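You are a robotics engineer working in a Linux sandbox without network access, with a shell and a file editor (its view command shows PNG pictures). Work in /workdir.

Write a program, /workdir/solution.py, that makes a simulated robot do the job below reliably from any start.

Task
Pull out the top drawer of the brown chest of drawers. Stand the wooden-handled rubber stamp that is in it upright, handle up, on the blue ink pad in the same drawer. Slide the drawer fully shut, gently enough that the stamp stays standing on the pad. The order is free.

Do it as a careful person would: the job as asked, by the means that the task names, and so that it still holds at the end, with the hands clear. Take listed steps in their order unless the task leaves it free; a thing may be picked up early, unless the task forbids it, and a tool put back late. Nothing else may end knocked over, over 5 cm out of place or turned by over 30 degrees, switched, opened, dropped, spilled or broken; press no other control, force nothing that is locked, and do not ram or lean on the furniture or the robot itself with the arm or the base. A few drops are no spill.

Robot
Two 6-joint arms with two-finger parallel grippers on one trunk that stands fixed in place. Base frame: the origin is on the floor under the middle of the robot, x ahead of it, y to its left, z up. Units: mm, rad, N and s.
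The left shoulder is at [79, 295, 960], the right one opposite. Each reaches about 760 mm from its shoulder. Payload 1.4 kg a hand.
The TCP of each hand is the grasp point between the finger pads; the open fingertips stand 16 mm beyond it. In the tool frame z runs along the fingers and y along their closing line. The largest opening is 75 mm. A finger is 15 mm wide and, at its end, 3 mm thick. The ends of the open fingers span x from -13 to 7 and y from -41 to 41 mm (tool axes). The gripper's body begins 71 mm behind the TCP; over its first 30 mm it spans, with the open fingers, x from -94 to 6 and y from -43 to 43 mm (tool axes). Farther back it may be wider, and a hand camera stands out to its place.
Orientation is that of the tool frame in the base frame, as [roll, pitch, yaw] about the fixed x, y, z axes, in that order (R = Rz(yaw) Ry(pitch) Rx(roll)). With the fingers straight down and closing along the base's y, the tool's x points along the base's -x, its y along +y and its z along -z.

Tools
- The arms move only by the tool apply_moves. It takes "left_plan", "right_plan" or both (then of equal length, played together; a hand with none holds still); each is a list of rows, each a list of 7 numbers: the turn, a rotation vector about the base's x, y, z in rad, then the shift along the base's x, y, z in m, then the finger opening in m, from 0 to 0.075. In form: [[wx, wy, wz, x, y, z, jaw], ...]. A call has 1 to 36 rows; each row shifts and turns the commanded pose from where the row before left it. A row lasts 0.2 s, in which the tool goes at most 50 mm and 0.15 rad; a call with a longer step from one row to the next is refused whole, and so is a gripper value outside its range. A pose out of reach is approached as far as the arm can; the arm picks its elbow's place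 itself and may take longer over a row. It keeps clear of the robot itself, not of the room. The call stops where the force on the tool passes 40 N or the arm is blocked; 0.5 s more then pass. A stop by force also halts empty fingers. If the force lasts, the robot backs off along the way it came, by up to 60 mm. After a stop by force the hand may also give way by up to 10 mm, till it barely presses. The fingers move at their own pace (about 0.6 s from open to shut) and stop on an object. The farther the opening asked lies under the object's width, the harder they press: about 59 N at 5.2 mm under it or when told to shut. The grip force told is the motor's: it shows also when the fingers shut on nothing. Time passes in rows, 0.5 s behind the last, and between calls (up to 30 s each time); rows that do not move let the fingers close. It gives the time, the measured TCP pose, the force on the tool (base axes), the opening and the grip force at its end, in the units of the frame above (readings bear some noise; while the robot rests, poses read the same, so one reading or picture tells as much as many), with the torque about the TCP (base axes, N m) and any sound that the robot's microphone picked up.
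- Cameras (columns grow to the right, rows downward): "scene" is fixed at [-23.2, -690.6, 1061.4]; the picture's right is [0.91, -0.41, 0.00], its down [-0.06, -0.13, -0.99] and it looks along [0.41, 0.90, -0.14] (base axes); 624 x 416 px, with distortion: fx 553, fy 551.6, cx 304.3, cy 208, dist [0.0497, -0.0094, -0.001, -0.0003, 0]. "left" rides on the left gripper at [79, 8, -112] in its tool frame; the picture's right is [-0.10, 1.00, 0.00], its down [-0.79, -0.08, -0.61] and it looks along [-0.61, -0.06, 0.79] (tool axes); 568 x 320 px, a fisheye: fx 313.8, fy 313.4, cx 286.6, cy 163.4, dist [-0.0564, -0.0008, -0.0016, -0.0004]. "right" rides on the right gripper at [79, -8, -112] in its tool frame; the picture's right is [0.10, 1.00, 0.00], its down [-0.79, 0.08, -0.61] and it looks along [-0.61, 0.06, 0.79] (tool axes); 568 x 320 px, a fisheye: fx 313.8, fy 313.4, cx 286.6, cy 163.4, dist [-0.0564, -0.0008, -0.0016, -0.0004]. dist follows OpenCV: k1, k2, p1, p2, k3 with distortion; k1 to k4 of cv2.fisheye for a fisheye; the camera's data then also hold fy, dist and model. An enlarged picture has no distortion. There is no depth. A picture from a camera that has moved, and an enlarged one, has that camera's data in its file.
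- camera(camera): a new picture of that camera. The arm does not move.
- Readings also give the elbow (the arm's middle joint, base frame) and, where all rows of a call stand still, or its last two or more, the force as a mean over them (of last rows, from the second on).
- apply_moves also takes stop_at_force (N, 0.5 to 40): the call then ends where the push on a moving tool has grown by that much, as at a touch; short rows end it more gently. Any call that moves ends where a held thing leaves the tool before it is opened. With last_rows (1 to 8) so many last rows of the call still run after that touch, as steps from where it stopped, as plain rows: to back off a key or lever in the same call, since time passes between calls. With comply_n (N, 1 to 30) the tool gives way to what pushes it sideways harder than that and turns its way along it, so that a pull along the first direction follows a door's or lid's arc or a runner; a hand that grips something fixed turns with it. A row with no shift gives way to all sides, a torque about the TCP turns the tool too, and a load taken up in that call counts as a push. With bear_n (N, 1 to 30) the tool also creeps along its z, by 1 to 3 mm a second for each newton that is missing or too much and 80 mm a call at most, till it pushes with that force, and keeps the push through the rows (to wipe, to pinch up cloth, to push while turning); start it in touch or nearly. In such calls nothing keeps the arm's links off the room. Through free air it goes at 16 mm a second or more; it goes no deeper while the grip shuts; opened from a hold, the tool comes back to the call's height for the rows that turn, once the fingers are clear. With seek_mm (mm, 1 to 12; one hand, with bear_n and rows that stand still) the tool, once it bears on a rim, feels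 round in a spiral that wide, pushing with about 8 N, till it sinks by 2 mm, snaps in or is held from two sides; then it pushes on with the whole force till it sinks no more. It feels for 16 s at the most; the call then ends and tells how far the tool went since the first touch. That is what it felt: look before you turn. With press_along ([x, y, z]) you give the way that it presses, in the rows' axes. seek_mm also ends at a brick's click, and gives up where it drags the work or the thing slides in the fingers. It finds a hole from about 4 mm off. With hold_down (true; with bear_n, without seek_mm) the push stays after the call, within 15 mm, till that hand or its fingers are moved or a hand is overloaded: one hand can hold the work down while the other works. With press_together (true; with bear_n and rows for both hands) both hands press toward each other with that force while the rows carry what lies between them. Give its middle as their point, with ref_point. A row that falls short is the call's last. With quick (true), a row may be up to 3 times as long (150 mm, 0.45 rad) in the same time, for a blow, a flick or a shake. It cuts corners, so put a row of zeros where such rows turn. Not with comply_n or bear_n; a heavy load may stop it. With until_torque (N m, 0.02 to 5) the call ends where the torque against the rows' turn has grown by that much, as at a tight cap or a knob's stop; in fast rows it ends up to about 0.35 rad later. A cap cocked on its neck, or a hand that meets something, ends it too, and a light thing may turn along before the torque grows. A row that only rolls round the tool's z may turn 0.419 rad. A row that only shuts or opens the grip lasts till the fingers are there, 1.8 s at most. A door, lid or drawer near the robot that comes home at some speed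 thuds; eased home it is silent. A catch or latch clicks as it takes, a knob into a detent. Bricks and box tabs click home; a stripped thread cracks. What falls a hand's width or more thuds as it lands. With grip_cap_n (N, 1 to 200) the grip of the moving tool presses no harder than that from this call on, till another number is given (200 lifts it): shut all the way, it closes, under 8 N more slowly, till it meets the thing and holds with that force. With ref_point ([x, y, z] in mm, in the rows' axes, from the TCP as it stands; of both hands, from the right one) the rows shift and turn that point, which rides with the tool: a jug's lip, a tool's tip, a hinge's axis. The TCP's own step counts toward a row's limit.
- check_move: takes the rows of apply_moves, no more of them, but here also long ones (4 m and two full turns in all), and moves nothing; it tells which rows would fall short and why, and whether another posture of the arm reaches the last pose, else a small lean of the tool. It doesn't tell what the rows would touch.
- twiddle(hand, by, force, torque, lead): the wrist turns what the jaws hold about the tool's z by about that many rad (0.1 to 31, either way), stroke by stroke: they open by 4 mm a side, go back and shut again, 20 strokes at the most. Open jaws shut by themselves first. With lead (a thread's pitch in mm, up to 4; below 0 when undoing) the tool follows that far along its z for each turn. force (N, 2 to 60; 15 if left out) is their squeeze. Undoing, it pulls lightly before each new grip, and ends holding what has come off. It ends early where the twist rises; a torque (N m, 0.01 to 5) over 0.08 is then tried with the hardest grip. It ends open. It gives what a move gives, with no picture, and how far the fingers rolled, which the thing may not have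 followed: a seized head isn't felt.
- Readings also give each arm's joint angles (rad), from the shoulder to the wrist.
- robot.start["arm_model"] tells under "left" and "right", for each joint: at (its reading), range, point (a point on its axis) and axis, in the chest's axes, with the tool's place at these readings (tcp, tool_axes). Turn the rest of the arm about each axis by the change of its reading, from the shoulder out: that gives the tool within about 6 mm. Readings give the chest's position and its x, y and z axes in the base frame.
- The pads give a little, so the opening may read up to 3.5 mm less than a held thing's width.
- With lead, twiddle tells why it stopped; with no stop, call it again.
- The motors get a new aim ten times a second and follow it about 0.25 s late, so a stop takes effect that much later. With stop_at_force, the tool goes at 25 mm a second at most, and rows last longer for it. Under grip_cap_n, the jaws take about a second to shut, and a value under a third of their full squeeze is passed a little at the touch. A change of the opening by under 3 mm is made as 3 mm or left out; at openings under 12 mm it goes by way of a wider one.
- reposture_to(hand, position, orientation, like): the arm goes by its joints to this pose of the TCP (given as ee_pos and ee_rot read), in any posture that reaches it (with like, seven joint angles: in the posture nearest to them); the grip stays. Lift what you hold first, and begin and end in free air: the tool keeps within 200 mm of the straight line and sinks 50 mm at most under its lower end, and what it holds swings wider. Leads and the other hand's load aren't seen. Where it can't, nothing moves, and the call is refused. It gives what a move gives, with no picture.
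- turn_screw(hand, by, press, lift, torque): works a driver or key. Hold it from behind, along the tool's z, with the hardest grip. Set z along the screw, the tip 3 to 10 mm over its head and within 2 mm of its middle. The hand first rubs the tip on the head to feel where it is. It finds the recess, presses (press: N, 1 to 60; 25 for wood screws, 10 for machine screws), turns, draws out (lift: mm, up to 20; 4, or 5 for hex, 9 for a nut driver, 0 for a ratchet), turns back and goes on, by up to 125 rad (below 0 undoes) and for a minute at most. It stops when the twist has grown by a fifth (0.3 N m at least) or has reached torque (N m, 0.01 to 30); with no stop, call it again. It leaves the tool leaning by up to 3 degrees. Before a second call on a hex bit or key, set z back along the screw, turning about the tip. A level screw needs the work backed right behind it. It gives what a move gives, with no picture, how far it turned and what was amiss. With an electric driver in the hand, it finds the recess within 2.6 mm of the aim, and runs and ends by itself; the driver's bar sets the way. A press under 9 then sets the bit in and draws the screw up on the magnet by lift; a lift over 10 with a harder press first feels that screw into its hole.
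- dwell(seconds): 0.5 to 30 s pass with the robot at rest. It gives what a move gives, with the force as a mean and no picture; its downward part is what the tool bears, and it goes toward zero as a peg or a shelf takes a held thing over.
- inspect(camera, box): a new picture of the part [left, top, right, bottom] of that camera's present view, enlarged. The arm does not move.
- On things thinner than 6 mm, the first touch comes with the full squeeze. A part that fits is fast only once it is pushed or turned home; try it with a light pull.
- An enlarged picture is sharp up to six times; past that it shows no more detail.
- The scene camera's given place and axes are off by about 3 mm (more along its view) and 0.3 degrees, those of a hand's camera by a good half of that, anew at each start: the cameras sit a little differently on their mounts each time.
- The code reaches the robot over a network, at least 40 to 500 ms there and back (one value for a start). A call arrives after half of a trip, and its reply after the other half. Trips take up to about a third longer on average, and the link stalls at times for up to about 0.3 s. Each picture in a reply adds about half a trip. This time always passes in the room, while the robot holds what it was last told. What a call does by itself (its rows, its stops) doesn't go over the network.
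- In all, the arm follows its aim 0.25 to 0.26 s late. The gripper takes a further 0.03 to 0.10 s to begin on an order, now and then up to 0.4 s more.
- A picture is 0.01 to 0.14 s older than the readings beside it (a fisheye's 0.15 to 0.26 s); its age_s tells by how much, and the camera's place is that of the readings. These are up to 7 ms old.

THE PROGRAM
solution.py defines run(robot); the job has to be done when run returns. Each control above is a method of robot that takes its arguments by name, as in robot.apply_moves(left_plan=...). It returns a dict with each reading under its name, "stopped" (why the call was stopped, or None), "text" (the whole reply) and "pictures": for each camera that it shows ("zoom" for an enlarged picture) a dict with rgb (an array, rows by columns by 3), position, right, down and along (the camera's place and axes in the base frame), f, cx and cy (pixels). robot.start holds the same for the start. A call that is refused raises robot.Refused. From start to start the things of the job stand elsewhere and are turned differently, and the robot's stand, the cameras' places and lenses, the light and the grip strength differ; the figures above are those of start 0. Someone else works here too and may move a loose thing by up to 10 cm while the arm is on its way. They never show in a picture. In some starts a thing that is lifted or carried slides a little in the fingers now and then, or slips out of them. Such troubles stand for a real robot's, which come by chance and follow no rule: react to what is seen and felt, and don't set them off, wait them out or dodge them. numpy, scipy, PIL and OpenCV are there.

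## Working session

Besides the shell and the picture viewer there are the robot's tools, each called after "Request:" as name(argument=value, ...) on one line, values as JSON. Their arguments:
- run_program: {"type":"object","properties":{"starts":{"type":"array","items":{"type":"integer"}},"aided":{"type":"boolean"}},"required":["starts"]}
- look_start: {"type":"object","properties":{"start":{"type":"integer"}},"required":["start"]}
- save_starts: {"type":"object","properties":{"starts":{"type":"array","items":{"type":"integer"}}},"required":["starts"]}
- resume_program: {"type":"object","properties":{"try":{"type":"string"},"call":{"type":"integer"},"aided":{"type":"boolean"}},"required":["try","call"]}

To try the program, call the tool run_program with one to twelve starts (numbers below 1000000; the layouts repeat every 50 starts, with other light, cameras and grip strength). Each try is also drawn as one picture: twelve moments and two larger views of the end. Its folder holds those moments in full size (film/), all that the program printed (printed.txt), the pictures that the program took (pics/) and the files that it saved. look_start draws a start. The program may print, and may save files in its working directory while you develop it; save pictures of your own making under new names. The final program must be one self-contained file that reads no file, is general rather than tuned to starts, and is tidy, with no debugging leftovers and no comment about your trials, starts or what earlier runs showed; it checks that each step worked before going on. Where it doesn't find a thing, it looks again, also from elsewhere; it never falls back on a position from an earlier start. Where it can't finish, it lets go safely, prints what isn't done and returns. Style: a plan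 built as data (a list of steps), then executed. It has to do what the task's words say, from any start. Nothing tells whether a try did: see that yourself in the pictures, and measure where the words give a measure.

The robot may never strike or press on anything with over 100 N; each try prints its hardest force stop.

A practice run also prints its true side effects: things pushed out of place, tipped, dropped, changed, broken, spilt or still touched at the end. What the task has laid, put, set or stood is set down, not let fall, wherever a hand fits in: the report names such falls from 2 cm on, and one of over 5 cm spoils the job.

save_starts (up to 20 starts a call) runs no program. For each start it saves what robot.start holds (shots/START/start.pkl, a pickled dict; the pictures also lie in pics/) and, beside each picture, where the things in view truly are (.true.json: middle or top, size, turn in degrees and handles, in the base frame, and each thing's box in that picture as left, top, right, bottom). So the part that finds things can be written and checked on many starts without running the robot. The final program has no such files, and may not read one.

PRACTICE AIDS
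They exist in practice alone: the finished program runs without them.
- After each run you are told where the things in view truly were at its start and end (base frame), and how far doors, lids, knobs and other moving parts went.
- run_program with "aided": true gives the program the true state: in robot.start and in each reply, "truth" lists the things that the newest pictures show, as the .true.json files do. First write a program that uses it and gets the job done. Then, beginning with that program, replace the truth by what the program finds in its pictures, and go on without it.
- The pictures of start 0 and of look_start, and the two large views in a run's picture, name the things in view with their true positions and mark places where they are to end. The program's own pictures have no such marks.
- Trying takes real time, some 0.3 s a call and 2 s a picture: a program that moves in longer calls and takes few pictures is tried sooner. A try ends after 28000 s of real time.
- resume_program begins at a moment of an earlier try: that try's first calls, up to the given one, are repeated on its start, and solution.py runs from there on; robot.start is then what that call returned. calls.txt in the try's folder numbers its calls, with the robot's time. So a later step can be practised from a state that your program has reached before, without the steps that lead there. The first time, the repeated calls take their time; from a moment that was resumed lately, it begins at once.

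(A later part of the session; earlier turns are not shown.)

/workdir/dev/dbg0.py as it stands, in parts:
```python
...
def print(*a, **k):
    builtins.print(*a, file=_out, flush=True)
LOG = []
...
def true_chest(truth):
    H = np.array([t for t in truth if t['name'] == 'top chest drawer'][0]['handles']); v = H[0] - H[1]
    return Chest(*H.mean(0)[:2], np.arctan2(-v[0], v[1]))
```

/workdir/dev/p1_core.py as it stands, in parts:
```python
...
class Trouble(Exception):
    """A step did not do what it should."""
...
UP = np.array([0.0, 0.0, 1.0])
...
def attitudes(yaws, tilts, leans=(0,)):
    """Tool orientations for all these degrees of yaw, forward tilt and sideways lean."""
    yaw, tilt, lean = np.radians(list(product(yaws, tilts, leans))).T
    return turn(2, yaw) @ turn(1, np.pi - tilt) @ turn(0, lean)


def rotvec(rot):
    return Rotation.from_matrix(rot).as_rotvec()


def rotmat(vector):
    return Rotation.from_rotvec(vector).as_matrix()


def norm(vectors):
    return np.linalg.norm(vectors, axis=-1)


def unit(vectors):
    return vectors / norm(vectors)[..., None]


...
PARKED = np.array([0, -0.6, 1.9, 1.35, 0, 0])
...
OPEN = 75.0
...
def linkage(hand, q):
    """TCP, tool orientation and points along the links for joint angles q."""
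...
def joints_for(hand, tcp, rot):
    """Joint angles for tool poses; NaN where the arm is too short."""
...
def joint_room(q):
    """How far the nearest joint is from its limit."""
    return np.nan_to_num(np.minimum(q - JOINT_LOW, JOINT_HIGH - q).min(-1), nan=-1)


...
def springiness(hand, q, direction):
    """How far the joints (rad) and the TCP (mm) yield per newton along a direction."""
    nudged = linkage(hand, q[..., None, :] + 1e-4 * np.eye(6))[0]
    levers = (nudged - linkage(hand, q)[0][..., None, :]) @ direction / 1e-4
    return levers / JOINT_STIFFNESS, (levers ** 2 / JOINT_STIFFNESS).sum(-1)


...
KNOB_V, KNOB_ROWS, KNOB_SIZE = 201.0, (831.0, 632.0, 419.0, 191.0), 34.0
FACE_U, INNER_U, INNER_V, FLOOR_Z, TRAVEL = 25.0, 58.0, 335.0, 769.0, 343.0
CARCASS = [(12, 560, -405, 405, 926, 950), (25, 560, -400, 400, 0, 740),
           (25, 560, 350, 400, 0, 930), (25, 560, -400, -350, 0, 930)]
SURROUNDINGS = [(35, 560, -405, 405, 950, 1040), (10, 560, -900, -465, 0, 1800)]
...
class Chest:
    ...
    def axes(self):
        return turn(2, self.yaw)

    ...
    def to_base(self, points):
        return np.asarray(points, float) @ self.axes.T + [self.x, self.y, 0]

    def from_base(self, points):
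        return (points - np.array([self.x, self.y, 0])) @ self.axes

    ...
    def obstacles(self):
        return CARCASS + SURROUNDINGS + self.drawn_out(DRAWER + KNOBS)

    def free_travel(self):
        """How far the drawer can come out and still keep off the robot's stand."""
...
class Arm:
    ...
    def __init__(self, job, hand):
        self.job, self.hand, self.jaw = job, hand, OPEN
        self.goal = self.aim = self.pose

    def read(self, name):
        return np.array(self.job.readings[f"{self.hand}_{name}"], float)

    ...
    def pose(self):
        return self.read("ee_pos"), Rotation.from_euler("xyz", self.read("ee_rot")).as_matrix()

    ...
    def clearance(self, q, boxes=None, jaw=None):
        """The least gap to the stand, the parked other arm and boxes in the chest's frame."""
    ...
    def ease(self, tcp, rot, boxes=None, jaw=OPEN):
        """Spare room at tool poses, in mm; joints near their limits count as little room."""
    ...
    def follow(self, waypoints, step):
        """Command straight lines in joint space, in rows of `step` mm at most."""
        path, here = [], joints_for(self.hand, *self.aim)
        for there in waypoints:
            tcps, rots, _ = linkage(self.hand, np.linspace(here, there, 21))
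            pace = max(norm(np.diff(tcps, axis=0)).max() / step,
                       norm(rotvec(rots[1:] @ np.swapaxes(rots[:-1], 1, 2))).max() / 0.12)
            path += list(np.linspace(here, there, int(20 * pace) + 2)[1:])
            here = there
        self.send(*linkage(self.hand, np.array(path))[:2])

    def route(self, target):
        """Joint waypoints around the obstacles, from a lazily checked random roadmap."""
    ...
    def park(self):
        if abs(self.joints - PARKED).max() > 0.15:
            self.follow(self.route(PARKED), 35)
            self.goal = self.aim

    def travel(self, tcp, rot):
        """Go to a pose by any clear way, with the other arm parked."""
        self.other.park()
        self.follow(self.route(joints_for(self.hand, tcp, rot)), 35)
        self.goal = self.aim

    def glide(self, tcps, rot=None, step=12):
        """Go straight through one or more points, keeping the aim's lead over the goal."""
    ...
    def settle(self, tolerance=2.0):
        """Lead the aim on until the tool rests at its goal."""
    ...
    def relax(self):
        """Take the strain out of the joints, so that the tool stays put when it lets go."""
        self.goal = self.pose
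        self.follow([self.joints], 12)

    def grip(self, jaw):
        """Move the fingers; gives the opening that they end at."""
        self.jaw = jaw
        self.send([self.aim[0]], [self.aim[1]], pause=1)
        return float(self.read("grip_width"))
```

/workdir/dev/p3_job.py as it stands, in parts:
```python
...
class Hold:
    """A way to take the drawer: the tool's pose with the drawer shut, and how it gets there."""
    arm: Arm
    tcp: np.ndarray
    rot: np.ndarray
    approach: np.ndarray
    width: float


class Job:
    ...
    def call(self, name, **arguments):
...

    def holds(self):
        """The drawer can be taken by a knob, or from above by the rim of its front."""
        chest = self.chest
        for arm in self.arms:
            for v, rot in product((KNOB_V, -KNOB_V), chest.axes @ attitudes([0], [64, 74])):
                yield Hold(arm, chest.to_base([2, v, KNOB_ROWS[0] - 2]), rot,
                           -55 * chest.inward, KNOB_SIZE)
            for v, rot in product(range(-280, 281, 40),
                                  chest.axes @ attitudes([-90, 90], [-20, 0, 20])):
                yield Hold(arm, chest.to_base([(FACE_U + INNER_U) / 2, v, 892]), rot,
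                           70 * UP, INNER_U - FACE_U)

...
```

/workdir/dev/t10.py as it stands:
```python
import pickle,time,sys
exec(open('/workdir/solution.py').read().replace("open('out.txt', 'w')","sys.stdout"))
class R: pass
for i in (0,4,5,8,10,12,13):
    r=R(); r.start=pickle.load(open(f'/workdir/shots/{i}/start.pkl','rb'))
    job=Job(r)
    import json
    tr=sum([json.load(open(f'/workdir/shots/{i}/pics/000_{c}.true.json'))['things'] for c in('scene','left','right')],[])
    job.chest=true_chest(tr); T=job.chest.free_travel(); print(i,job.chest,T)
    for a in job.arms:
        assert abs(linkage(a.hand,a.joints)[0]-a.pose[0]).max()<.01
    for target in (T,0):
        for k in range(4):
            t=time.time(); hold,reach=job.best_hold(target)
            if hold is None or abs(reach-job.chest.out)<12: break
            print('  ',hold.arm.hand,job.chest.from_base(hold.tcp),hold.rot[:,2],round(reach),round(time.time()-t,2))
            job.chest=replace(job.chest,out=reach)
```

```bash
cd /workdir; cut -c1-220 runs/012_start0/out.txt; grep -E "slide |hold|Trace|Troub" runs/012_start4/out.txt | grep -v "t=" | cut -c1-200
```

```text
Chest(x=np.float64(585.0), y=np.float64(0.0), yaw=np.float64(-0.0), out=0.0) 334.0
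hold left [  2. 201. 829.] [ 0.9  0.  -0.4] 167.0
  1 t=3 r send/follow/park/travel n=10 at [ 226.3 -299.  1069.2] off [ -41.7 -246.    63.6] [  0.1 -27.6  -0.1] F [ 1.7 -0.1  4. ] w 74.9  
  2 t=6 l send/follow/travel/take_drawer n=13 at [533.9 200.3 833.5] off [ 209.4  -26.1 -115.4] [ -1.4 -64.3  -0.1] F [3.3 0.3 0.1] w 74.9  
  3 t=7 l send/settle/take_drawer/move_drawer n=2 at [531.8 201.4 829.1] off [-0.2  0.4  0.1] [ 0.   0.1 -0.2] F [-0.7 -0.4  2.2] w 74.9  
  4 camera look/take_drawer/move_drawer/run [('top ches', 0.0)]
  5 t=10 l send/glide/take_drawer/move_drawer n=5 at [585.  200.6 830. ] off [-2.  -0.4  1. ] [ 0.3 -0.4  0.1] F [-4.2 -0.3  1.9] w 74.9  
  6 camera look/take_drawer/move_drawer/run [('top ches', 0.0)]
  7 t=12 l send/grip/take_drawer/move_drawer n=2 at [584.6 200.1 829.1] off [-2.4 -0.9  0.1] [ 0.2 -0.3 -0. ] F [-3.5  0.8  2. ] w 34.1  
  8 t=15 l send/follow/slide/move_drawer n=12 at [532.3 197.9 828.8] off [-54.7  -3.1  -0.2] [-0.1 -1.1 -0.4] F [17.  -3.5 -1.4] w 34.1  
slide 60 52 force 8.1 give 3.61 [17.  -3.5 -1.4] [-0.1 -1.1 -0.4] [ 0.  -2.2 -0.3]
  9 t=18 l send/follow/slide/move_drawer n=9 at [476.8 198.2 828.2] off [-110.2   -2.8   -0.8] [ 0.1 -0.6 -0.5] F [14.1 -3.6 -0.5] w 34.1  
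slide 112 108 force 9.4 give 3.63 [14.1 -3.6 -0.5] [ 0.1 -0.6 -0.5] [ 0.  -1.9 -0.9]
  10 t=20 l send/follow/slide/move_drawer n=9 at [420.5 199.8 826.9] off [-166.5   -1.2   -2.1] [ 0.4 -0.  -0.4] F [16.8 -1.3 -3.6] w 34.1  
slide 167 164 force 10.2 give 3.55 [16.8 -1.3 -3.6] [ 0.4 -0.  -0.4] [ 0.  -0.3 -2.2]
  11 t=22 l send/follow/relax/leave_drawer n=5 at [423.6 198.4 829. ] off [ 3.1 -1.4  2.1] [-0.4 -0.6  0.2] F [ 3.3 -0.6  0.8] w 34.1  
  12 t=23 l send/grip/leave_drawer/move_drawer n=2 at [422.4 199.  827.6] off [ 1.9 -0.8  0.7] [-0.3 -0.3  0.2] F [ 1.1 -0.5 -0.4] w 74.9  
  13 t=25 l send/glide/leave_drawer/move_drawer n=3 at [365.5 198.6 823.7] off [ 0.  -1.2 -3.2] [ 0.5  0.5 -0.5] F [ 2.6 -0.6  0.5] w 74.9  
  14 camera look/move_drawer/run/<module> [('top ches', 159.9)]
hold right [  41.5 -120.   892. ] [ 0.   0.3 -0.9] 334.0
  15 t=30 l send/follow/park/travel n=17 at [ 226.   299.9 1066.3] off [-139.5  100.1  239.4] [ 0.3 36.1  0.1] F [-0.6 -2.8 -3.6] w 74.9  
  16 t=33 r send/follow/travel/take_drawer n=14 at [ 461.2 -124.1  964.2] off [ 235.6  175.9 -104.4] [-6.8  6.6 89. ] F [-10.2  -3.9  -3.5] w 74.9  
  17 t=34 r send/settle/take_drawer/move_drawer n=2 at [ 463.  -119.7  962.9] off [0.6 0.3 0.9] [ 0.1 -0.1 -0. ] F [-4.2 -1.6 -0.3] w 74.9  
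  18 camera look/take_drawer/move_drawer/run [('top ches', 159.9), ('size sta', [528.0, -146.0, 808.0]), ('ink pad', [638.0, 28.0, 777.0])]
  19 t=36 r send/glide/take_drawer/move_drawer n=6 at [ 465.3 -118.1  897.3] off [2.9 1.9 5.3] [ 0.3 -0.6  0.1] F [-0.2  0.6  1.7] w 74.9  
  20 t=38 r send/settle/take_drawer/move_drawer n=2 at [ 462.4 -119.3  890.8] off [ 0.   0.7 -1.2] [0.2 0.1 0.1] F [ 0.5 -0.6  1.2] w 74.9  
  21 camera look/take_drawer/move_drawer/run [('top ches', 159.9), ('size sta', [528.0, -146.0, 808.0]), ('ink pad', [638.0, 28.0, 777.0])]
  22 t=40 r send/grip/take_drawer/move_drawer n=2 at [ 460.8 -118.5  889.7] off [-1.6  1.5 -2.3] [ 0.3  0.8 -1.5] F [0.1 0.  0.8] w 30.5  
  23 t=43 r send/follow/slide/move_drawer n=13 at [ 418.3 -118.4  888.6] off [-44.1   1.6  -3.4] [ 1.6 -1.5 -3.3] F [21.3  3.1  0.8] w 31.2  
slide 224 207 force 8.6 give 6.62 [21.3  3.1  0.8] [ 1.6 -1.5 -3.3] [ 0.   0.1 -1.1]
  24 t=45 r send/follow/slide/move_drawer n=9 at [ 372.1 -118.4  888. ] off [-90.3   1.6  -4. ] [ 1.2 -1.2 -3.4] F [16.8 -0.3  0.8] w 31.2  
slide 267 253 force 10.8 give 6.52 [16.8 -0.3  0.8] [ 1.2 -1.2 -3.4] [ 0.   0.1 -1.7]
  25 t=48 r send/follow/slide/move_drawer n=9 at [ 322.2 -118.7  888. ] off [-140.2    1.3   -4. ] [ 1.1 -0.3 -3.4] F [16.2 -1.4  0.6] w 31.0  
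slide 313 303 force 12.4 give 6.3 [16.2 -1.4  0.6] [ 1.1 -0.3 -3.4] [ 0.  -0.2 -1.7]
  26 t=50 r send/follow/slide/move_drawer n=6 at [ 295.9 -118.9  888.2] off [-166.5    1.1   -3.8] [ 0.9  0.7 -3.4] F [17.2 -0.5  1.2] w 30.7  
slide 334 329 force 13.2 give 6.15 [17.2 -0.5  1.2] [ 0.9  0.7 -3.4] [ 0.  -0.4 -1.5]
  27 t=51 r send/follow/slide/move_drawer n=3 at [ 295.7 -119.1  888.2] off [-166.7    0.9   -3.8] [ 0.9  0.8 -3.4] F [16.5 -0.9  0.2] w 30.5  
slide 334 329 force 14.0 give 6.15 [16.5 -0.9  0.2] [ 0.9  0.8 -3.4] [ 0.  -0.6 -1.5]
  28 t=53 r send/follow/slide/move_drawer n=3 at [ 293.7 -118.9  888.4] off [-168.7    1.1   -3.6] [ 0.7  1.  -3.5] F [18.4 -1.2  0.9] w 30.5  
slide 334 331 force 14.4 give 6.15 [18.4 -1.2  0.9] [ 0.7  1.  -3.5] [ 0.  -0.4 -1.3]
  29 t=55 r send/follow/relax/leave_drawer n=8 at [ 298.4 -117.8  889. ] off [4.7 1.1 0.6] [ 0.4 -0.9 -0.3] F [-0.2 -1.6 -2.1] w 30.5  
  30 t=56 r send/grip/leave_drawer/move_drawer n=2 at [ 297.  -117.9  889.1] off [3.3 1.  0.7] [ 0.3 -0.7 -0.3] F [1.8 0.3 0.4] w 74.9  
  31 t=58 r send/glide/leave_drawer/move_drawer n=4 at [ 293.  -120.4  953. ] off [-0.7 -1.5 -5.4] [-0.3  0.8 -0.5] F [-0.6 -0.8 -3.8] w 74.9  
  32 camera look/move_drawer/run/<module> [('top ches', 320.6), ('size sta', [367.0, -146.0, 808.0]), ('ink pad', [477.0, 28.0, 777.0])]
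hold right [  41.5 -200.   892. ] [ 0.   0.3 -0.9] 124.20000000000005
  33 t=61 r send/follow/travel/take_drawer n=3 at [ 297.8 -197.9  962.2] off [  4.1 -79.    3.8] [-0.2 -0.2 -0.1] F [4.  2.7 2.1] w 74.9  
  34 t=62 r send/settle/take_drawer/move_drawer n=2 at [ 296.4 -199.4  961.9] off [ 1.1  0.6 -0.1] [-0.3 -0.2 -0.2] F [1.7 2.1 0.9] w 74.9  
  35 camera look/take_drawer/move_drawer/run [('top ches', 320.6), ('size sta', [367.0, -146.0, 808.0]), ('ink pad', [477.0, 28.0, 777.0])]
  36 t=64 r send/glide/take_drawer/move_drawer n=6 at [ 294.3 -201.1  894.5] off [-1.  -1.1  2.5] [-0.2 -0.4 -0.2] F [-0.2  0.3  3.4] w 74.9  
  37 camera look/take_drawer/move_drawer/run [('top ches', 320.6), ('size sta', [367.0, -146.0, 808.0]), ('ink pad', [477.0, 28.0, 777.0])]
  38 t=66 r send/grip/take_drawer/move_drawer n=2 at [ 299.7 -200.3  894.7] off [ 4.4 -0.3  2.7] [ 0.5 -1.3 -1.4] F [1.6 1.6 0.3] w 31.2  
  39 t=70 r send/follow/slide/move_drawer n=14 at [ 335.6 -200.6  894. ] off [40.3 -0.6  2. ] [ 0.1  4.8 -2.4] F [-17.9   0.   -1.9] w 30.7  
slide 271 295 force 9.5 give 6.88 [-17.9   0.   -1.9] [ 0.1  4.8 -2.4] [ 0.  -0.3 -0.7]
  40 t=72 r send/follow/slide/move_drawer n=9 at [ 373.8 -201.   894.2] off [78.5 -1.   2.2] [-0.   4.3 -2.3] F [-19.2  -0.6  -1.2] w 30.7  
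slide 235 257 force 12.7 give 6.87 [-19.2  -0.6  -1.2] [-0.   4.3 -2.3] [ 0.  -0.7 -0.5]
  41 t=75 r send/follow/slide/move_drawer n=9 at [ 416.1 -201.3  894.5] off [120.8  -1.3   2.5] [-0.2  3.8 -2.4] F [-22.7  -1.8  -2.1] w 30.7  
slide 197 215 force 15.3 give 6.82 [-22.7  -1.8  -2.1] [-0.2  3.8 -2.4] [ 0.  -1.  -0.2]
  42 t=77 r send/follow/slide/move_drawer n=9 at [ 469.1 -202.   895.1] off [173.8  -2.    3.1] [-0.5  1.6 -2.9] F [-21.9  -0.8  -2.7] w 30.0  
slide 155 162 force 16.3 give 6.7 [-21.9  -0.8  -2.7] [-0.5  1.6 -2.9] [ 0.  -1.7  0.4]
  43 t=79 r send/follow/slide/move_drawer n=6 at [ 500.7 -202.6  895.2] off [205.4  -2.6   3.2] [-0.5  0.9 -3.2] F [-28.8  -2.3  -3.4] w 30.0  
slide 124 130 force 17.2 give 6.57 [-28.8  -2.3  -3.4] [-0.5  0.9 -3.2] [ 0.  -2.3  0.5]
  44 t=80 r send/follow/slide/move_drawer n=3 at [ 504.3 -202.7  895.5] off [209.   -2.7   3.5] [-0.5  0.7 -3.1] F [-21.1   0.8  -2.1] w 30.0  
slide 124 127 force 17.6 give 6.57 [-21.1   0.8  -2.1] [-0.5  0.7 -3.1] [ 0.  -2.4  0.8]
  45 t=84 r send/follow/relax/leave_drawer n=11 at [ 500.1 -202.5  895.1] off [-4.2  0.2 -0.4] [ 0.1  1.1 -0.3] F [10.2  2.1  3.2] w 30.0  
  46 t=85 r send/grip/leave_drawer/move_drawer n=2 at [ 501.9 -201.8  894.9] off [-2.4  0.9 -0.6] [0.1 0.5 0.1] F [ 1.8 -0.1  0.1] w 74.9  
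  47 t=86 r send/glide/leave_drawer/move_drawer n=4 at [ 502.9 -202.6  967.5] off [-1.4  0.1  2. ] [-0.2 -0.3 -0.3] F [-10.5  -1.5  -4.4] w 74.9  
  48 camera look/move_drawer/run/<module> [('top ches', 122.0), ('size sta', [566.0, -146.0, 808.0]), ('ink pad', [676.0, 28.0, 777.0])]
hold left [  2. 201. 829.] [ 0.9  0.  -0.4] 0.0
  49 t=91 r send/follow/park/travel n=14 at [ 225.9 -298.3 1068.8] off [-278.4  -95.6  103.3] [  6.5  -6.  -89.5] F [2.  0.7 4.6] w 74.9  
  50 t=95 l send/follow/travel/take_drawer n=16 at [406.3 199.8 831.5] off [ 180.7 -100.2 -237.1] [ -0.  -36.   -0.4] F [2.  0.7 3.5] w 74.9  
  51 camera look/take_drawer/move_drawer/run [('top ches', 122.0), ('size sta', [566.0, -146.0, 808.0]), ('ink pad', [676.0, 28.0, 777.0])]
  52 t=97 l send/glide/take_drawer/move_drawer n=5 at [459.3 200.2 830.5] off [-1.1 -0.8  1.5] [-0.2 -0.5  0.3] F [-2.4  0.8  2.3] w 74.9  
  53 camera look/take_drawer/move_drawer/run [('top ches', 122.0), ('size sta', [566.0, -146.0, 808.0]), ('ink pad', [676.0, 28.0, 777.0])]
  54 t=99 l send/grip/take_drawer/move_drawer n=2 at [459.5 200.2 830.4] off [-0.9 -0.8  1.4] [-0.3 -0.5 -0.1] F [-1.7 -0.2  0.6] w 34.1  
  55 t=102 l send/follow/slide/move_drawer n=12 at [511.1 199.9 830.8] off [50.7 -1.1  1.8] [0.5 0.6 0.9] F [-17.5  -1.4   5.6] w 33.8  
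slide 67 75 force 8.3 give 3.61 [-17.5  -1.4   5.6] [0.5 0.6 0.9] [ 0.  -0.3  0.4]
  56 t=105 l send/follow/slide/move_drawer n=9 at [562.6 199.9 831.3] off [102.2  -1.1   2.3] [0.5 0.7 0.9] F [-23.8   0.5   6.3] w 33.8  
slide 15 24 force 10.7 give 3.54 [-23.8   0.5   6.3] [0.5 0.7 0.9] [ 0.  -0.3  0.9]
  57 t=106 l send/follow/slide/move_drawer n=4 at [579.  199.9 831.9] off [118.6  -1.1   2.9] [0.6 0.9 1.1] F [-17.2  -0.8   3.5] w 33.8  
slide 0 7 force 12.8 give 3.5 [-17.2  -0.8   3.5] [0.6 0.9 1.1] [ 0.  -0.3  1.5]
  58 t=108 l send/follow/slide/move_drawer n=4 at [579.5 200.  832.2] off [119.1  -1.    3.2] [0.5 0.7 1.1] F [-19.3  -1.5   2.9] w 33.8  
slide 0 7 force 14.6 give 3.5 [-19.3  -1.5   2.9] [0.5 0.7 1.1] [ 0.  -0.2  1.8]
  59 t=109 l send/follow/slide/move_drawer n=4 at [581.4 200.5 832.7] off [121.   -0.5   3.7] [0.5 0.6 1.2] F [-17.7  -1.6   1.3] w 33.8  
slide 0 5 force 16.0 give 3.5 [-17.7  -1.6   1.3] [0.5 0.6 1.2] [0.  0.3 2.3]
  60 t=111 l send/follow/slide/move_drawer n=3 at [582.2 200.2 832.6] off [121.8  -0.8   3.6] [0.4 0.5 1.2] F [-22.7  -0.8   2.2] w 33.8  
slide 0 4 force 17.1 give 3.5 [-22.7  -0.8   2.2] [0.4 0.5 1.2] [0.  0.  2.2]
  61 t=112 l send/follow/slide/move_drawer n=3 at [582.4 200.2 832.9] off [122.   -0.8   3.9] [0.4 0.4 1.2] F [-17.8  -1.8   0.6] w 33.8  
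slide 0 4 force 18.1 give 3.5 [-17.8  -1.8   0.6] [0.4 0.4 1.2] [0.  0.  2.5]
  62 t=113 l send/follow/slide/move_drawer n=3 at [583.2 200.2 833.3] off [122.8  -0.8   4.3] [0.3 0.2 1.3] F [-19.1  -1.5   0.1] w 33.8  
slide 0 3 force 19.0 give 3.5 [-19.1  -1.5   0.1] [0.3 0.2 1.3] [0.  0.  2.9]
  63 t=116 l send/follow/relax/leave_drawer n=9 at [581.1 199.8 830.9] off [-2.1 -0.4 -2.4] [ 0.4  0.3 -0.3] F [-0.8 -0.6  0.8] w 33.8  
  64 t=117 l send/grip/leave_drawer/move_drawer n=2 at [581.1 199.8 831. ] off [-2.1 -0.4 -2.3] [ 0.4  0.3 -0.3] F [ 0.  -0.8 -0.9] w 74.9  
  65 t=118 l send/glide/leave_drawer/move_drawer n=3 at [528.  201.4 828.8] off [-0.2  1.2 -4.5] [ 0.3  0.9 -0. ] F [ 3.7 -0.4 -2.6] w 74.9  
  66 camera look/move_drawer/run/<module> [('top ches', 1.4), ('size sta', [687.0, -146.0, 808.0]), ('ink pad', [797.0, 28.0, 777.0])]
  67 t=123 l send/follow/park/run n=17 at [ 225.6  300.  1066.7] off [-302.6   99.8  233.4] [ 0.  36.2 -0.1] F [1.5 0.6 0. ] w 74.9  
cpu 2.93955159
hold right [  2. 201. 829.] [ 0.7 -0.7 -0.3] 334.0
slide 60 52 force 8.8 give 2.92 [17.2 -7.4  0.1] [ 1.  -2.5  1.3] [3.4 3.4 0. ]
slide 112 104 force 11.5 give 2.86 [14.3 -8.3 -0.1] [ 1.3 -2.1  1.3] [ 3.3  3.3 -0.6]
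slide 164 157 force 14.1 give 2.75 [11.3 -9.5  0.6] [ 1.8 -1.5  1.1] [ 3.1  3.1 -0.9]
slide 217 214 force 15.1 give 2.6 [ 11.1 -10.5   0.9] [ 1.4 -1.5  0.5] [ 3.1  3.  -0.8]
slide 274 272 force 16.0 give 2.44 [  9.1 -10.3   0.5] [ 1.1 -1.4 -0.2] [2.6 2.7 0.3]
slide 326 325 force 16.1 give 2.36 [14.  -4.9  0.6] [ 0.7 -1.5 -0.5] [2.4 2.4 2. ]
slide 334 333 force 16.7 give 2.36 [ 9.7 -9.5  0.9] [ 0.7 -1.5 -0.5] [2.7 2.7 1.9]
hold right [  2. 201. 829.] [ 0.7 -0.7 -0.3] 0.0
slide 273 283 force 10.2 give 2.44 [-13.    7.9   3.9] [-0.1  0.2 -0.2] [-1.6 -1.7 -1.3]
slide 223 228 force 12.3 give 2.58 [-15.3   7.2   2.3] [ 0.3  0.6 -0.1] [-1.6 -1.6 -1.4]
slide 168 173 force 14.0 give 2.73 [-12.9   8.2   0.8] [ 0.4  0.5 -0.2] [-1.9 -1.9 -1.4]
slide 113 116 force 15.0 give 2.85 [-13.7   9.    0.5] [ 0.4  0.5 -0.3] [-1.7 -1.7 -1.1]
slide 56 57 force 15.6 give 2.91 [-14.8  11.8  -0.3] [ 0.2  0.1 -0.2] [-1.7 -1.7 -0.7]
slide 0 3 force 16.8 give 2.89 [-28.7  12.9   3.2] [ 0.4  0.4 -0.2] [-1.6 -1.6 -0.3]
slide 0 3 force 17.8 give 2.89 [-10.9  12.2   0.5] [ 0.6  0.5 -0.2] [-1.8 -1.8  0.6]
slide 0 3 force 18.9 give 2.89 [-21.8  13.5   2.2] [ 0.5  0.6 -0.3] [-2.  -2.   0.3]
slide 0 3 force 19.8 give 2.89 [-25.8  14.    2.4] [ 0.6  0.8 -0.4] [-2.1 -2.1  0.4]
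```

View /workdir/runs/012_start0/film.png

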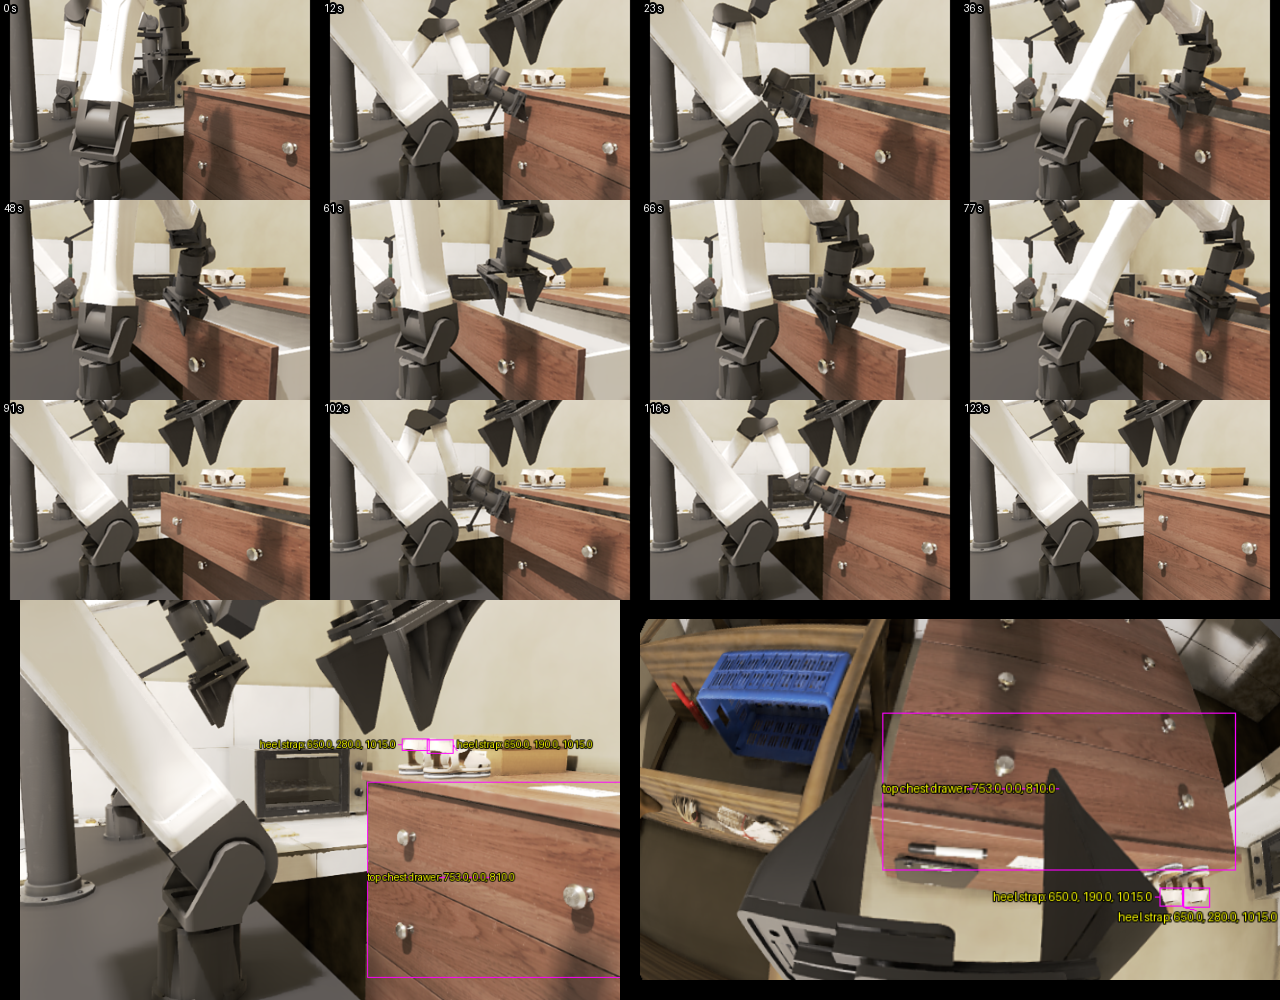

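```bash
cd /workdir/dev; cat > p2_view.py <<'E'
# ---------------------------------------------------------------- pictures

# Corners of a finger (y counts from its inner face) and of the gripper's body, in the tool frame.
FINGER_CORNERS = np.array([[(x, y, z) for x in xs for y in (0, thick)] for xs, thick, z in
                           [((7, -8), 3, 16), ((7, -42), 12, -20), ((8, -100), 26, -55),
                            ((8, -100), 26, -70)]], float)
BODY_CORNERS = np.array(list(product((8, -98), (-50, 50), (-62, -101))), float)


class View:
    """A picture and the camera that took it."""

    def __init__(self, picture):
        self.rgb = picture["rgb"]
        self.place = np.array(picture["position"], float)
        self.axes = rotmat(rotvec(np.transpose([picture[k] for k in ("right", "down", "along")])))
        self.focal = np.array([picture["f"], picture.get("fy", picture["f"])])
        self.centre = np.array([picture["cx"], picture["cy"]])
        self.fisheye = picture.get("model") == "fisheye"
        self.distortion = np.array(picture.get("dist", np.zeros(5)), float)

    def pixels(self, points):
        """Where points of the base frame lie in the picture."""
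        local = (points - self.place) @ self.axes
        off_axis = norm(local[..., :2]) + 1e-9
        angle = np.minimum(np.arctan2(off_axis, local[..., 2]), 1.4)
        if self.fisheye:
            radius = angle * np.polyval([*self.distortion[3::-1], 1], angle ** 2)
        else:
            radius = np.tan(np.minimum(angle, 0.9))
            radius = radius * np.polyval([*self.distortion[1::-1], 1], radius ** 2)
        return local[..., :2] * (radius / off_axis)[..., None] * self.focal + self.centre

    def rays(self, pixels):
        """Unit directions, in the base frame, of these pixels."""
        undistort = cv2.fisheye.undistortPoints if self.fisheye else cv2.undistortPoints
        flat = (np.reshape(pixels, (-1, 1, 2)) - self.centre) / self.focal
        flat = undistort(flat, np.eye(3), self.distortion).reshape(np.shape(pixels))
        return unit(np.concatenate([flat, np.ones_like(flat[..., :1])], -1)) @ self.axes.T

    def at_height(self, pixels, z):
        rays = self.rays(pixels)
        return self.place + rays * (z - self.place[2]) / rays[..., 2:]

    def lookup(self, image, points):
        """The image's values at points of the base frame; zero outside the picture."""
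        column, row = np.moveaxis(np.rint(self.pixels(points)).astype(int), -1, 0)
        height, width = image.shape
        inside = (column >= 0) & (column < width) & (row >= 0) & (row < height)
        return image[row.clip(0, height - 1), column.clip(0, width - 1)] * inside


class HandView(View):
    """A hand camera's picture; `free` marks the pixels that the gripper leaves uncovered."""

    def __init__(self, picture, tcp, rot, jaw):
        super().__init__(picture)
        self.tcp, self.rot = tcp, rot
        parts = [np.vstack(pair) + [0, jaw / 2, 0] for pair in zip(FINGER_CORNERS, FINGER_CORNERS[1:])]
        covered = np.zeros(self.rgb.shape[:2], np.uint8)
        for corners in parts + [part * [1, -1, 1] for part in parts] + [BODY_CORNERS]:
            edges = np.vstack([np.linspace(a, b, 6) for a, b in combinations(corners, 2)])
            outline = cv2.convexHull(np.rint(self.pixels(tcp + edges @ rot.T)).astype(np.int32))
            cv2.fillConvexPoly(covered, outline, 1)
        self.free = cv2.dilate(covered, np.ones((7, 7), np.uint8)) == 0

    @property
    def mount(self):
        return (self.place - self.tcp) @ self.rot

    def would_show(self, tcps, rots, points):
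        """Which of the points this camera would have in sight from other tool poses."""
        in_tool = (points - tcps[:, None]) @ rots
        return self.lookup(self.free, self.tcp + in_tool @ self.rot.T)


def hidden(eyes, points, boxes):
    """Whether a box lies between each eye and each point."""
    eyes = eyes[:, None]
    spans = points - eyes + 1e-9
    blocked = np.zeros(spans.shape[:-1], bool)
    for box in np.array(boxes, float):
        low, high = (box[::2] - eyes) / spans, (box[1::2] - eyes) / spans
        blocked |= (np.minimum(low, high).max(-1).clip(0) < np.maximum(low, high).min(-1).clip(None, 1))
    return blocked


E
python3 - <<'E'
s=open('p3_job.py').read()
a=s.index("    def holds(self):"); 
s=s[:a]+'''    def holds(self, shutting):
        """The drawer can be taken by the rim of its front, pulled by a knob or pushed."""
        chest = self.chest
        for arm in self.arms:
            for v, tilt in product(range(-280, 281, 40), (-20, 0, 20)):
                for rot in chest.axes @ attitudes([-90, 90], [tilt]):
                    yield Hold("rim", arm, chest.to_base([(FACE_U + INNER_U) / 2, v, 892]), rot,
                               70 * UP, INNER_U - FACE_U, abs(tilt) / 2)
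            for rot in chest.axes @ attitudes([0], [64, 74]):
                if shutting:
                    for v, z in product((-300, -120, -60, 0, 60, 120, 300), (830, 860, 890)):
                        yield Hold("face", arm, chest.to_base([FACE_U - 16, v, z]), rot,
                                   -35 * chest.inward, 0, -40)
                else:
                    for v in (KNOB_V, -KNOB_V):
                        yield Hold("knob", arm, chest.to_base([2, v, KNOB_ROWS[0] - 2]), rot,
                                   -55 * chest.inward, KNOB_SIZE, 0)

    def best_hold(self, target):
        """The hold that takes the drawer farthest toward `target`, and how far that is."""
        chest = self.chest
        outs = np.linspace(chest.out, target, 25)
        push = np.sign(chest.out - target) * chest.inward
        options = []
        for hold in self.holds(target < chest.out):
            arm, tcps = hold.arm, hold.tcp - outs[:, None] * chest.inward
            ways_in = tcps + np.outer([0, 0.5, 1], hold.approach)[:, None]
            if arm.ease(ways_in[1:, 0], hold.rot, jaw=hold.jaw).min() < 2:
                continue
            room = arm.ease(ways_in, hold.rot, CARCASS + SURROUNDINGS, hold.jaw).min(0)
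            q = joints_for(arm.hand, tcps, hold.rot)
            strained = q + 24 * springiness(arm.hand, q, push)[0]
            count = np.cumprod((room > 5) & (joint_room(strained) > 0)
                               & (arm.clearance(strained, [], hold.width) > -8)).sum()
            if count > 1:
                merit = (abs(outs[count - 1] - chest.out) + min(room[:count].min(), 25)
                         - hold.drawback - 2 * abs(q[0] - arm.joints).max())
                options.append((merit, hold, outs[count - 1]))
        if not options:
            return None, chest.out
        return max(options, key=lambda option: option[0])[1:]

    def take_drawer(self, hold):
        """Bring the hand to its hold. Gives the TCP's place with the drawer shut."""
        arm, drawn = hold.arm, self.chest.out * self.chest.inward
        tcp = hold.tcp - drawn
        arm.jaw = hold.jaw
        arm.travel(tcp + hold.approach, hold.rot)
        arm.settle(3)
        if hold.kind == "knob":
            self.look(arm)
        arm.glide(tcp, step=8)
        if hold.kind == "face":
            return hold.tcp
        arm.settle(4)
        if abs(arm.grip(0) - hold.width) > 6:
            raise Trouble("the fingers missed the drawer")
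        return arm.pose[0] + drawn

    def slide(self, hold, origin, stop, force):
        """Slide the drawer, leading the soft joints by `force`. Gives the force that it took."""
        arm, inward = hold.arm, self.chest.inward
        sign = np.sign(stop - self.chest.out)
        outs = np.linspace(self.chest.out, stop, 4)[1:]
        q = joints_for(arm.hand, origin - outs[:, None] * inward, hold.rot)
        lead, give = springiness(arm.hand, q, -sign * inward)
        try:
            arm.follow(q + force * lead, 8)
        finally:
            self.chest = replace(self.chest, out=(origin - arm.pose[0]) @ inward)
        print('slide', round(stop), round(self.chest.out, 1), 'force', round(force, 1), 'give', give[-1].round(2), arm.read('force'), np.degrees(rotvec(arm.pose[1] @ hold.rot.T)), arm.pose[0] - (origin - self.chest.out * inward))
        return force + sign * (stop - self.chest.out) / give[-1]

    def slide_to(self, hold, origin, target):
        """Slide in stretches. Gives the force that the drawer slides with."""
        sign, force = np.sign(target - self.chest.out), 9.0
        while sign * (target - self.chest.out) > 6:
            if force > 32:
                raise Trouble("the drawer does not slide")
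            stretch = min(abs(target - self.chest.out), 50, 2.5 * (36 - force))
            force = self.slide(hold, origin, self.chest.out + sign * stretch, force)
        return force

    def press_home(self, hold, origin, force):
        """Push on until the drawer no longer follows."""
        for _ in range(4):
            before = self.chest.out
            force = self.slide(hold, origin, before - 16, force)
            if before - self.chest.out < 3:
                return abs(self.chest.out) < 20
        return False

    def move_drawer(self, target):
        for _ in range(4):
            hold, reach = self.best_hold(target)
            if hold is None or abs(reach - self.chest.out) < 15:
                return
            print('hold', hold.kind, hold.arm.hand, self.chest.from_base(hold.tcp), hold.rot[:, 2], reach)
            arm = hold.arm
            origin = self.take_drawer(hold)
            force = self.slide_to(hold, origin, reach)
            if reach == 0:
                print('home', self.press_home(hold, origin, force))
            arm.relax()
            self.chest = replace(self.chest, out=(origin - arm.pose[0]) @ self.chest.inward if reach else 0)
            arm.grip(hold.jaw)
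            arm.glide(arm.goal[0] + hold.approach, hold.rot, step=20)
            self.look(hold.arm)

    # ------------------------------------------------------------ looking

    def look(self, arm):
        reply = self.call("camera", camera=arm.hand)
        return HandView(reply["pictures"][arm.hand], *arm.pose, float(arm.read("grip_width")))

    def best_viewpoint(self, points, aims, distances, worth=1.0):
        """The arm and tool pose from which most of the points are in sight, and which they are."""
        chest, options = self.chest, []
        rots = attitudes(range(-135, 136, 15), (-20, -5, 10, 25, 40))
        sights = np.array([-0.34, 0, 0.94]) * np.array(distances)[:, None]
        for arm in self.arms:
            camera = arm.camera
            tcps = aims[:, None, None] - (sights + camera.mount)[:, None, None] .swapaxes(1, 2)[:, 0].reshape(-1, 1, 3)[:, :, None].reshape(-1, 1, 1, 3).__matmul__(np.swapaxes(rots, 1, 2))[:, :, 0]
            poses = np.broadcast_to(rots, tcps.shape + (3,))
            ok = arm.ease(tcps, poses) > 15
            tcps, poses = tcps[ok], poses[ok]
            if len(tcps):
                shown = camera.would_show(tcps, poses, points) & ~hidden(
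                    chest.from_base(tcps + poses @ camera.mount), chest.from_base(points), chest.obstacles())
                effort = abs(joints_for(arm.hand, tcps, poses) - arm.joints).max(-1)
                merit = (shown * worth).mean(-1) * (1 - 0.08 * effort)
                best = merit.argmax()
                options.append((merit[best], arm, tcps[best], poses[best], shown[best]))
        return max(options, key=lambda option: option[0])[1:]
'''
s=s.replace('''    arm: Arm
    tcp: np.ndarray
    rot: np.ndarray
    approach: np.ndarray
    width: float
''','''    kind: str
    arm: Arm
    tcp: np.ndarray
    rot: np.ndarray
    approach: np.ndarray
    width: float
    drawback: float

    @property
    def jaw(self):
        return OPEN if self.width else 0.0
''')
i=s.index("            tcps = aims[:, None, None] -"); j=s.index("\n",i)
s=s[:i]+'''            tcps = aims[:, None, None] - np.einsum("rij,dj->dri", rots, sights + camera.mount)'''+s[j:]
open('p3_job.py','w').write(s)
s=open('p1_core.py').read()
s=s.replace('''        self.goal = self.aim = self.pose

    def read''','''        self.goal = self.aim = self.pose
        self.camera = HandView(job.readings["pictures"][hand], *self.pose, OPEN)

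    def read''')
s=s.replace('''        path, here = [], joints_for(self.hand, *self.aim)
''','''        path, here = [], joints_for(self.hand, *self.aim)
''')
s=s.replace('''            self.follow(self.route(PARKED), 35)
            self.goal = self.aim
''','''            self.goal = linkage(self.hand, PARKED)[:2]
            self.follow(self.route(PARKED), 35)
''').replace('''        self.follow(self.route(joints_for(self.hand, tcp, rot)), 35)
        self.goal = self.aim
''','''        waypoints = self.route(joints_for(self.hand, tcp, rot))
        self.goal = tcp, rot
        self.follow(waypoints, 35)
''')
open('p1_core.py','w').write(s)
E
cat > x2.py <<'E'
def things(job):
    for tag, r, _ in LOG[::-1]:
        pass
def run(robot):
    job = Job(robot)
    try:
        job.chest = true_chest(robot.start['truth'])
        job.move_drawer(job.chest.free_travel())
        c = job.chest
        cells = c.to_base([(u - c.out, v, 790) for u in range(80, int(c.out) + 70, 35) for v in range(-315, 316, 35)])
        worth = np.ones(len(cells)); seen = {}
        for k in range(3):
            arm, tcp, rot, shown = job.best_viewpoint(cells, cells[::7], (300, 380), worth)
            print('view', arm.hand, c.from_base(tcp), rot[:, 2], (shown * worth).mean())
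            arm.jaw = OPEN; arm.travel(tcp, rot); job.look(arm); worth = worth * np.where(shown, 0.1, 1)
            seen.update({t['name']: t for t in LOG[-1][1]['truth']})
        for name in ('size stamp', 'ink pad'):
            if name not in seen: continue
            P = np.array(seen[name]['centre'])
            pts = P + np.array(list(product((-45, 0, 45), (-45, 0, 45), (-20, 20))))
            for dist in (200, 260):
                arm, tcp, rot, shown = job.best_viewpoint(pts, P[None], (dist,))
                print('view', arm.hand, c.from_base(tcp), rot[:, 2], shown.mean())
                arm.travel(tcp, rot); v = job.look(arm)
                x, y = v.pixels(P)
                box = [int(max(0, x - 110)), int(max(0, y - 80)), int(min(567, x + 110)), int(min(319, y + 80))]
                job.call('inspect', camera=arm.hand, box=box)
        job.move_drawer(0)
        for a in job.arms: a.park()
    except Exception:
        print(traceback.format_exc())
    finally:
        pickle.dump(LOG, open('log.pkl', 'wb'))
E
cat p1_core.py p2_view.py p3_job.py dbg0.py x2.py > ../solution.py; python3 t10.py
```

```text
0 Chest(x=np.float64(585.0), y=np.float64(0.0), yaw=np.float64(-0.0), out=0.0) 334.0
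   left [  2. 201. 829.] [ 0.9  0.  -0.4] 153 0.14
   right [  41.5 -200.   892. ] [-0.   0.3 -0.9] 334 0.46
   right [  41.5 -120.   892. ] [-0.   0.3 -0.9] 125 0.47
   left [   9. -120.  830.] [ 1.   0.  -0.3] 0 0.64
4 Chest(x=np.float64(590.5), y=np.float64(-590.5), yaw=np.float64(-0.7853981633974483), out=0.0) 334.0
   right [  2. 201. 829.] [ 0.7 -0.7 -0.3] 334 0.13
   right [  9. 120. 830.] [ 0.7 -0.7 -0.3] 0 0.56
5 Chest(x=np.float64(590.5), y=np.float64(-95.5), yaw=np.float64(-0.7853981633974483), out=0.0) 226.0
   left [  2. 201. 829.] [ 0.7 -0.7 -0.3] 226 0.14
   left [  9. 120. 830.] [ 0.7 -0.7 -0.3] 0 0.45
8 Chest(x=np.float64(535.0), y=np.float64(-50.0), yaw=np.float64(-0.0), out=0.0) 334.0
   right [  2. 201. 829.] [ 1.   0.  -0.3] 139 0.14
   left [ 41.5  80.  892. ] [ 0.  -0.3 -0.9] 334 0.48
   left [ 41.5 120.  892. ] [ 0.  -0.3 -0.9] 111 0.53
   left [   9. -120.  830.] [ 1.   0.  -0.3] 0 0.81
10 Chest(x=np.float64(585.0), y=np.float64(-100.0), yaw=np.float64(-0.0), out=0.0) 334.0
   right [  2. 201. 829.] [ 1.   0.  -0.3] 195 0.14
   right [  41.5 -160.   892. ] [-0.   0.3 -0.9] 334 0.47
   right [  41.5 -120.   892. ] [-0.   0.3 -0.9] 125 0.48
   left [  9.   0. 830.] [ 1.   0.  -0.3] 0 0.66
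12 Chest(x=np.float64(635.0), y=np.float64(0.0), yaw=np.float64(-0.0), out=0.0) 334.0
   left [  2. 201. 829.] [ 0.9  0.  -0.4] 209 0.13
   right [  41.5 -200.   892. ] [-0.   0.3 -0.9] 334 0.43
   right [  41.5 -120.   892. ] [-0.   0.3 -0.9] 153 0.46
   left [  9. -60. 830.] [ 1.   0.  -0.3] 0 0.63
13 Chest(x=np.float64(535.0), y=np.float64(-100.0), yaw=np.float64(-0.0), out=0.0) 334.0
   right [  2. 201. 829.] [ 1.   0.  -0.3] 139 0.14
   left [ 41.5 120.  892. ] [ 0.  -0.3 -0.9] 334 0.47
   left [ 41.5 160.  892. ] [ 0.  -0.3 -0.9] 111 0.5
   left [  9. -60. 830.] [ 1.   0.  -0.3] 0 0.78
```

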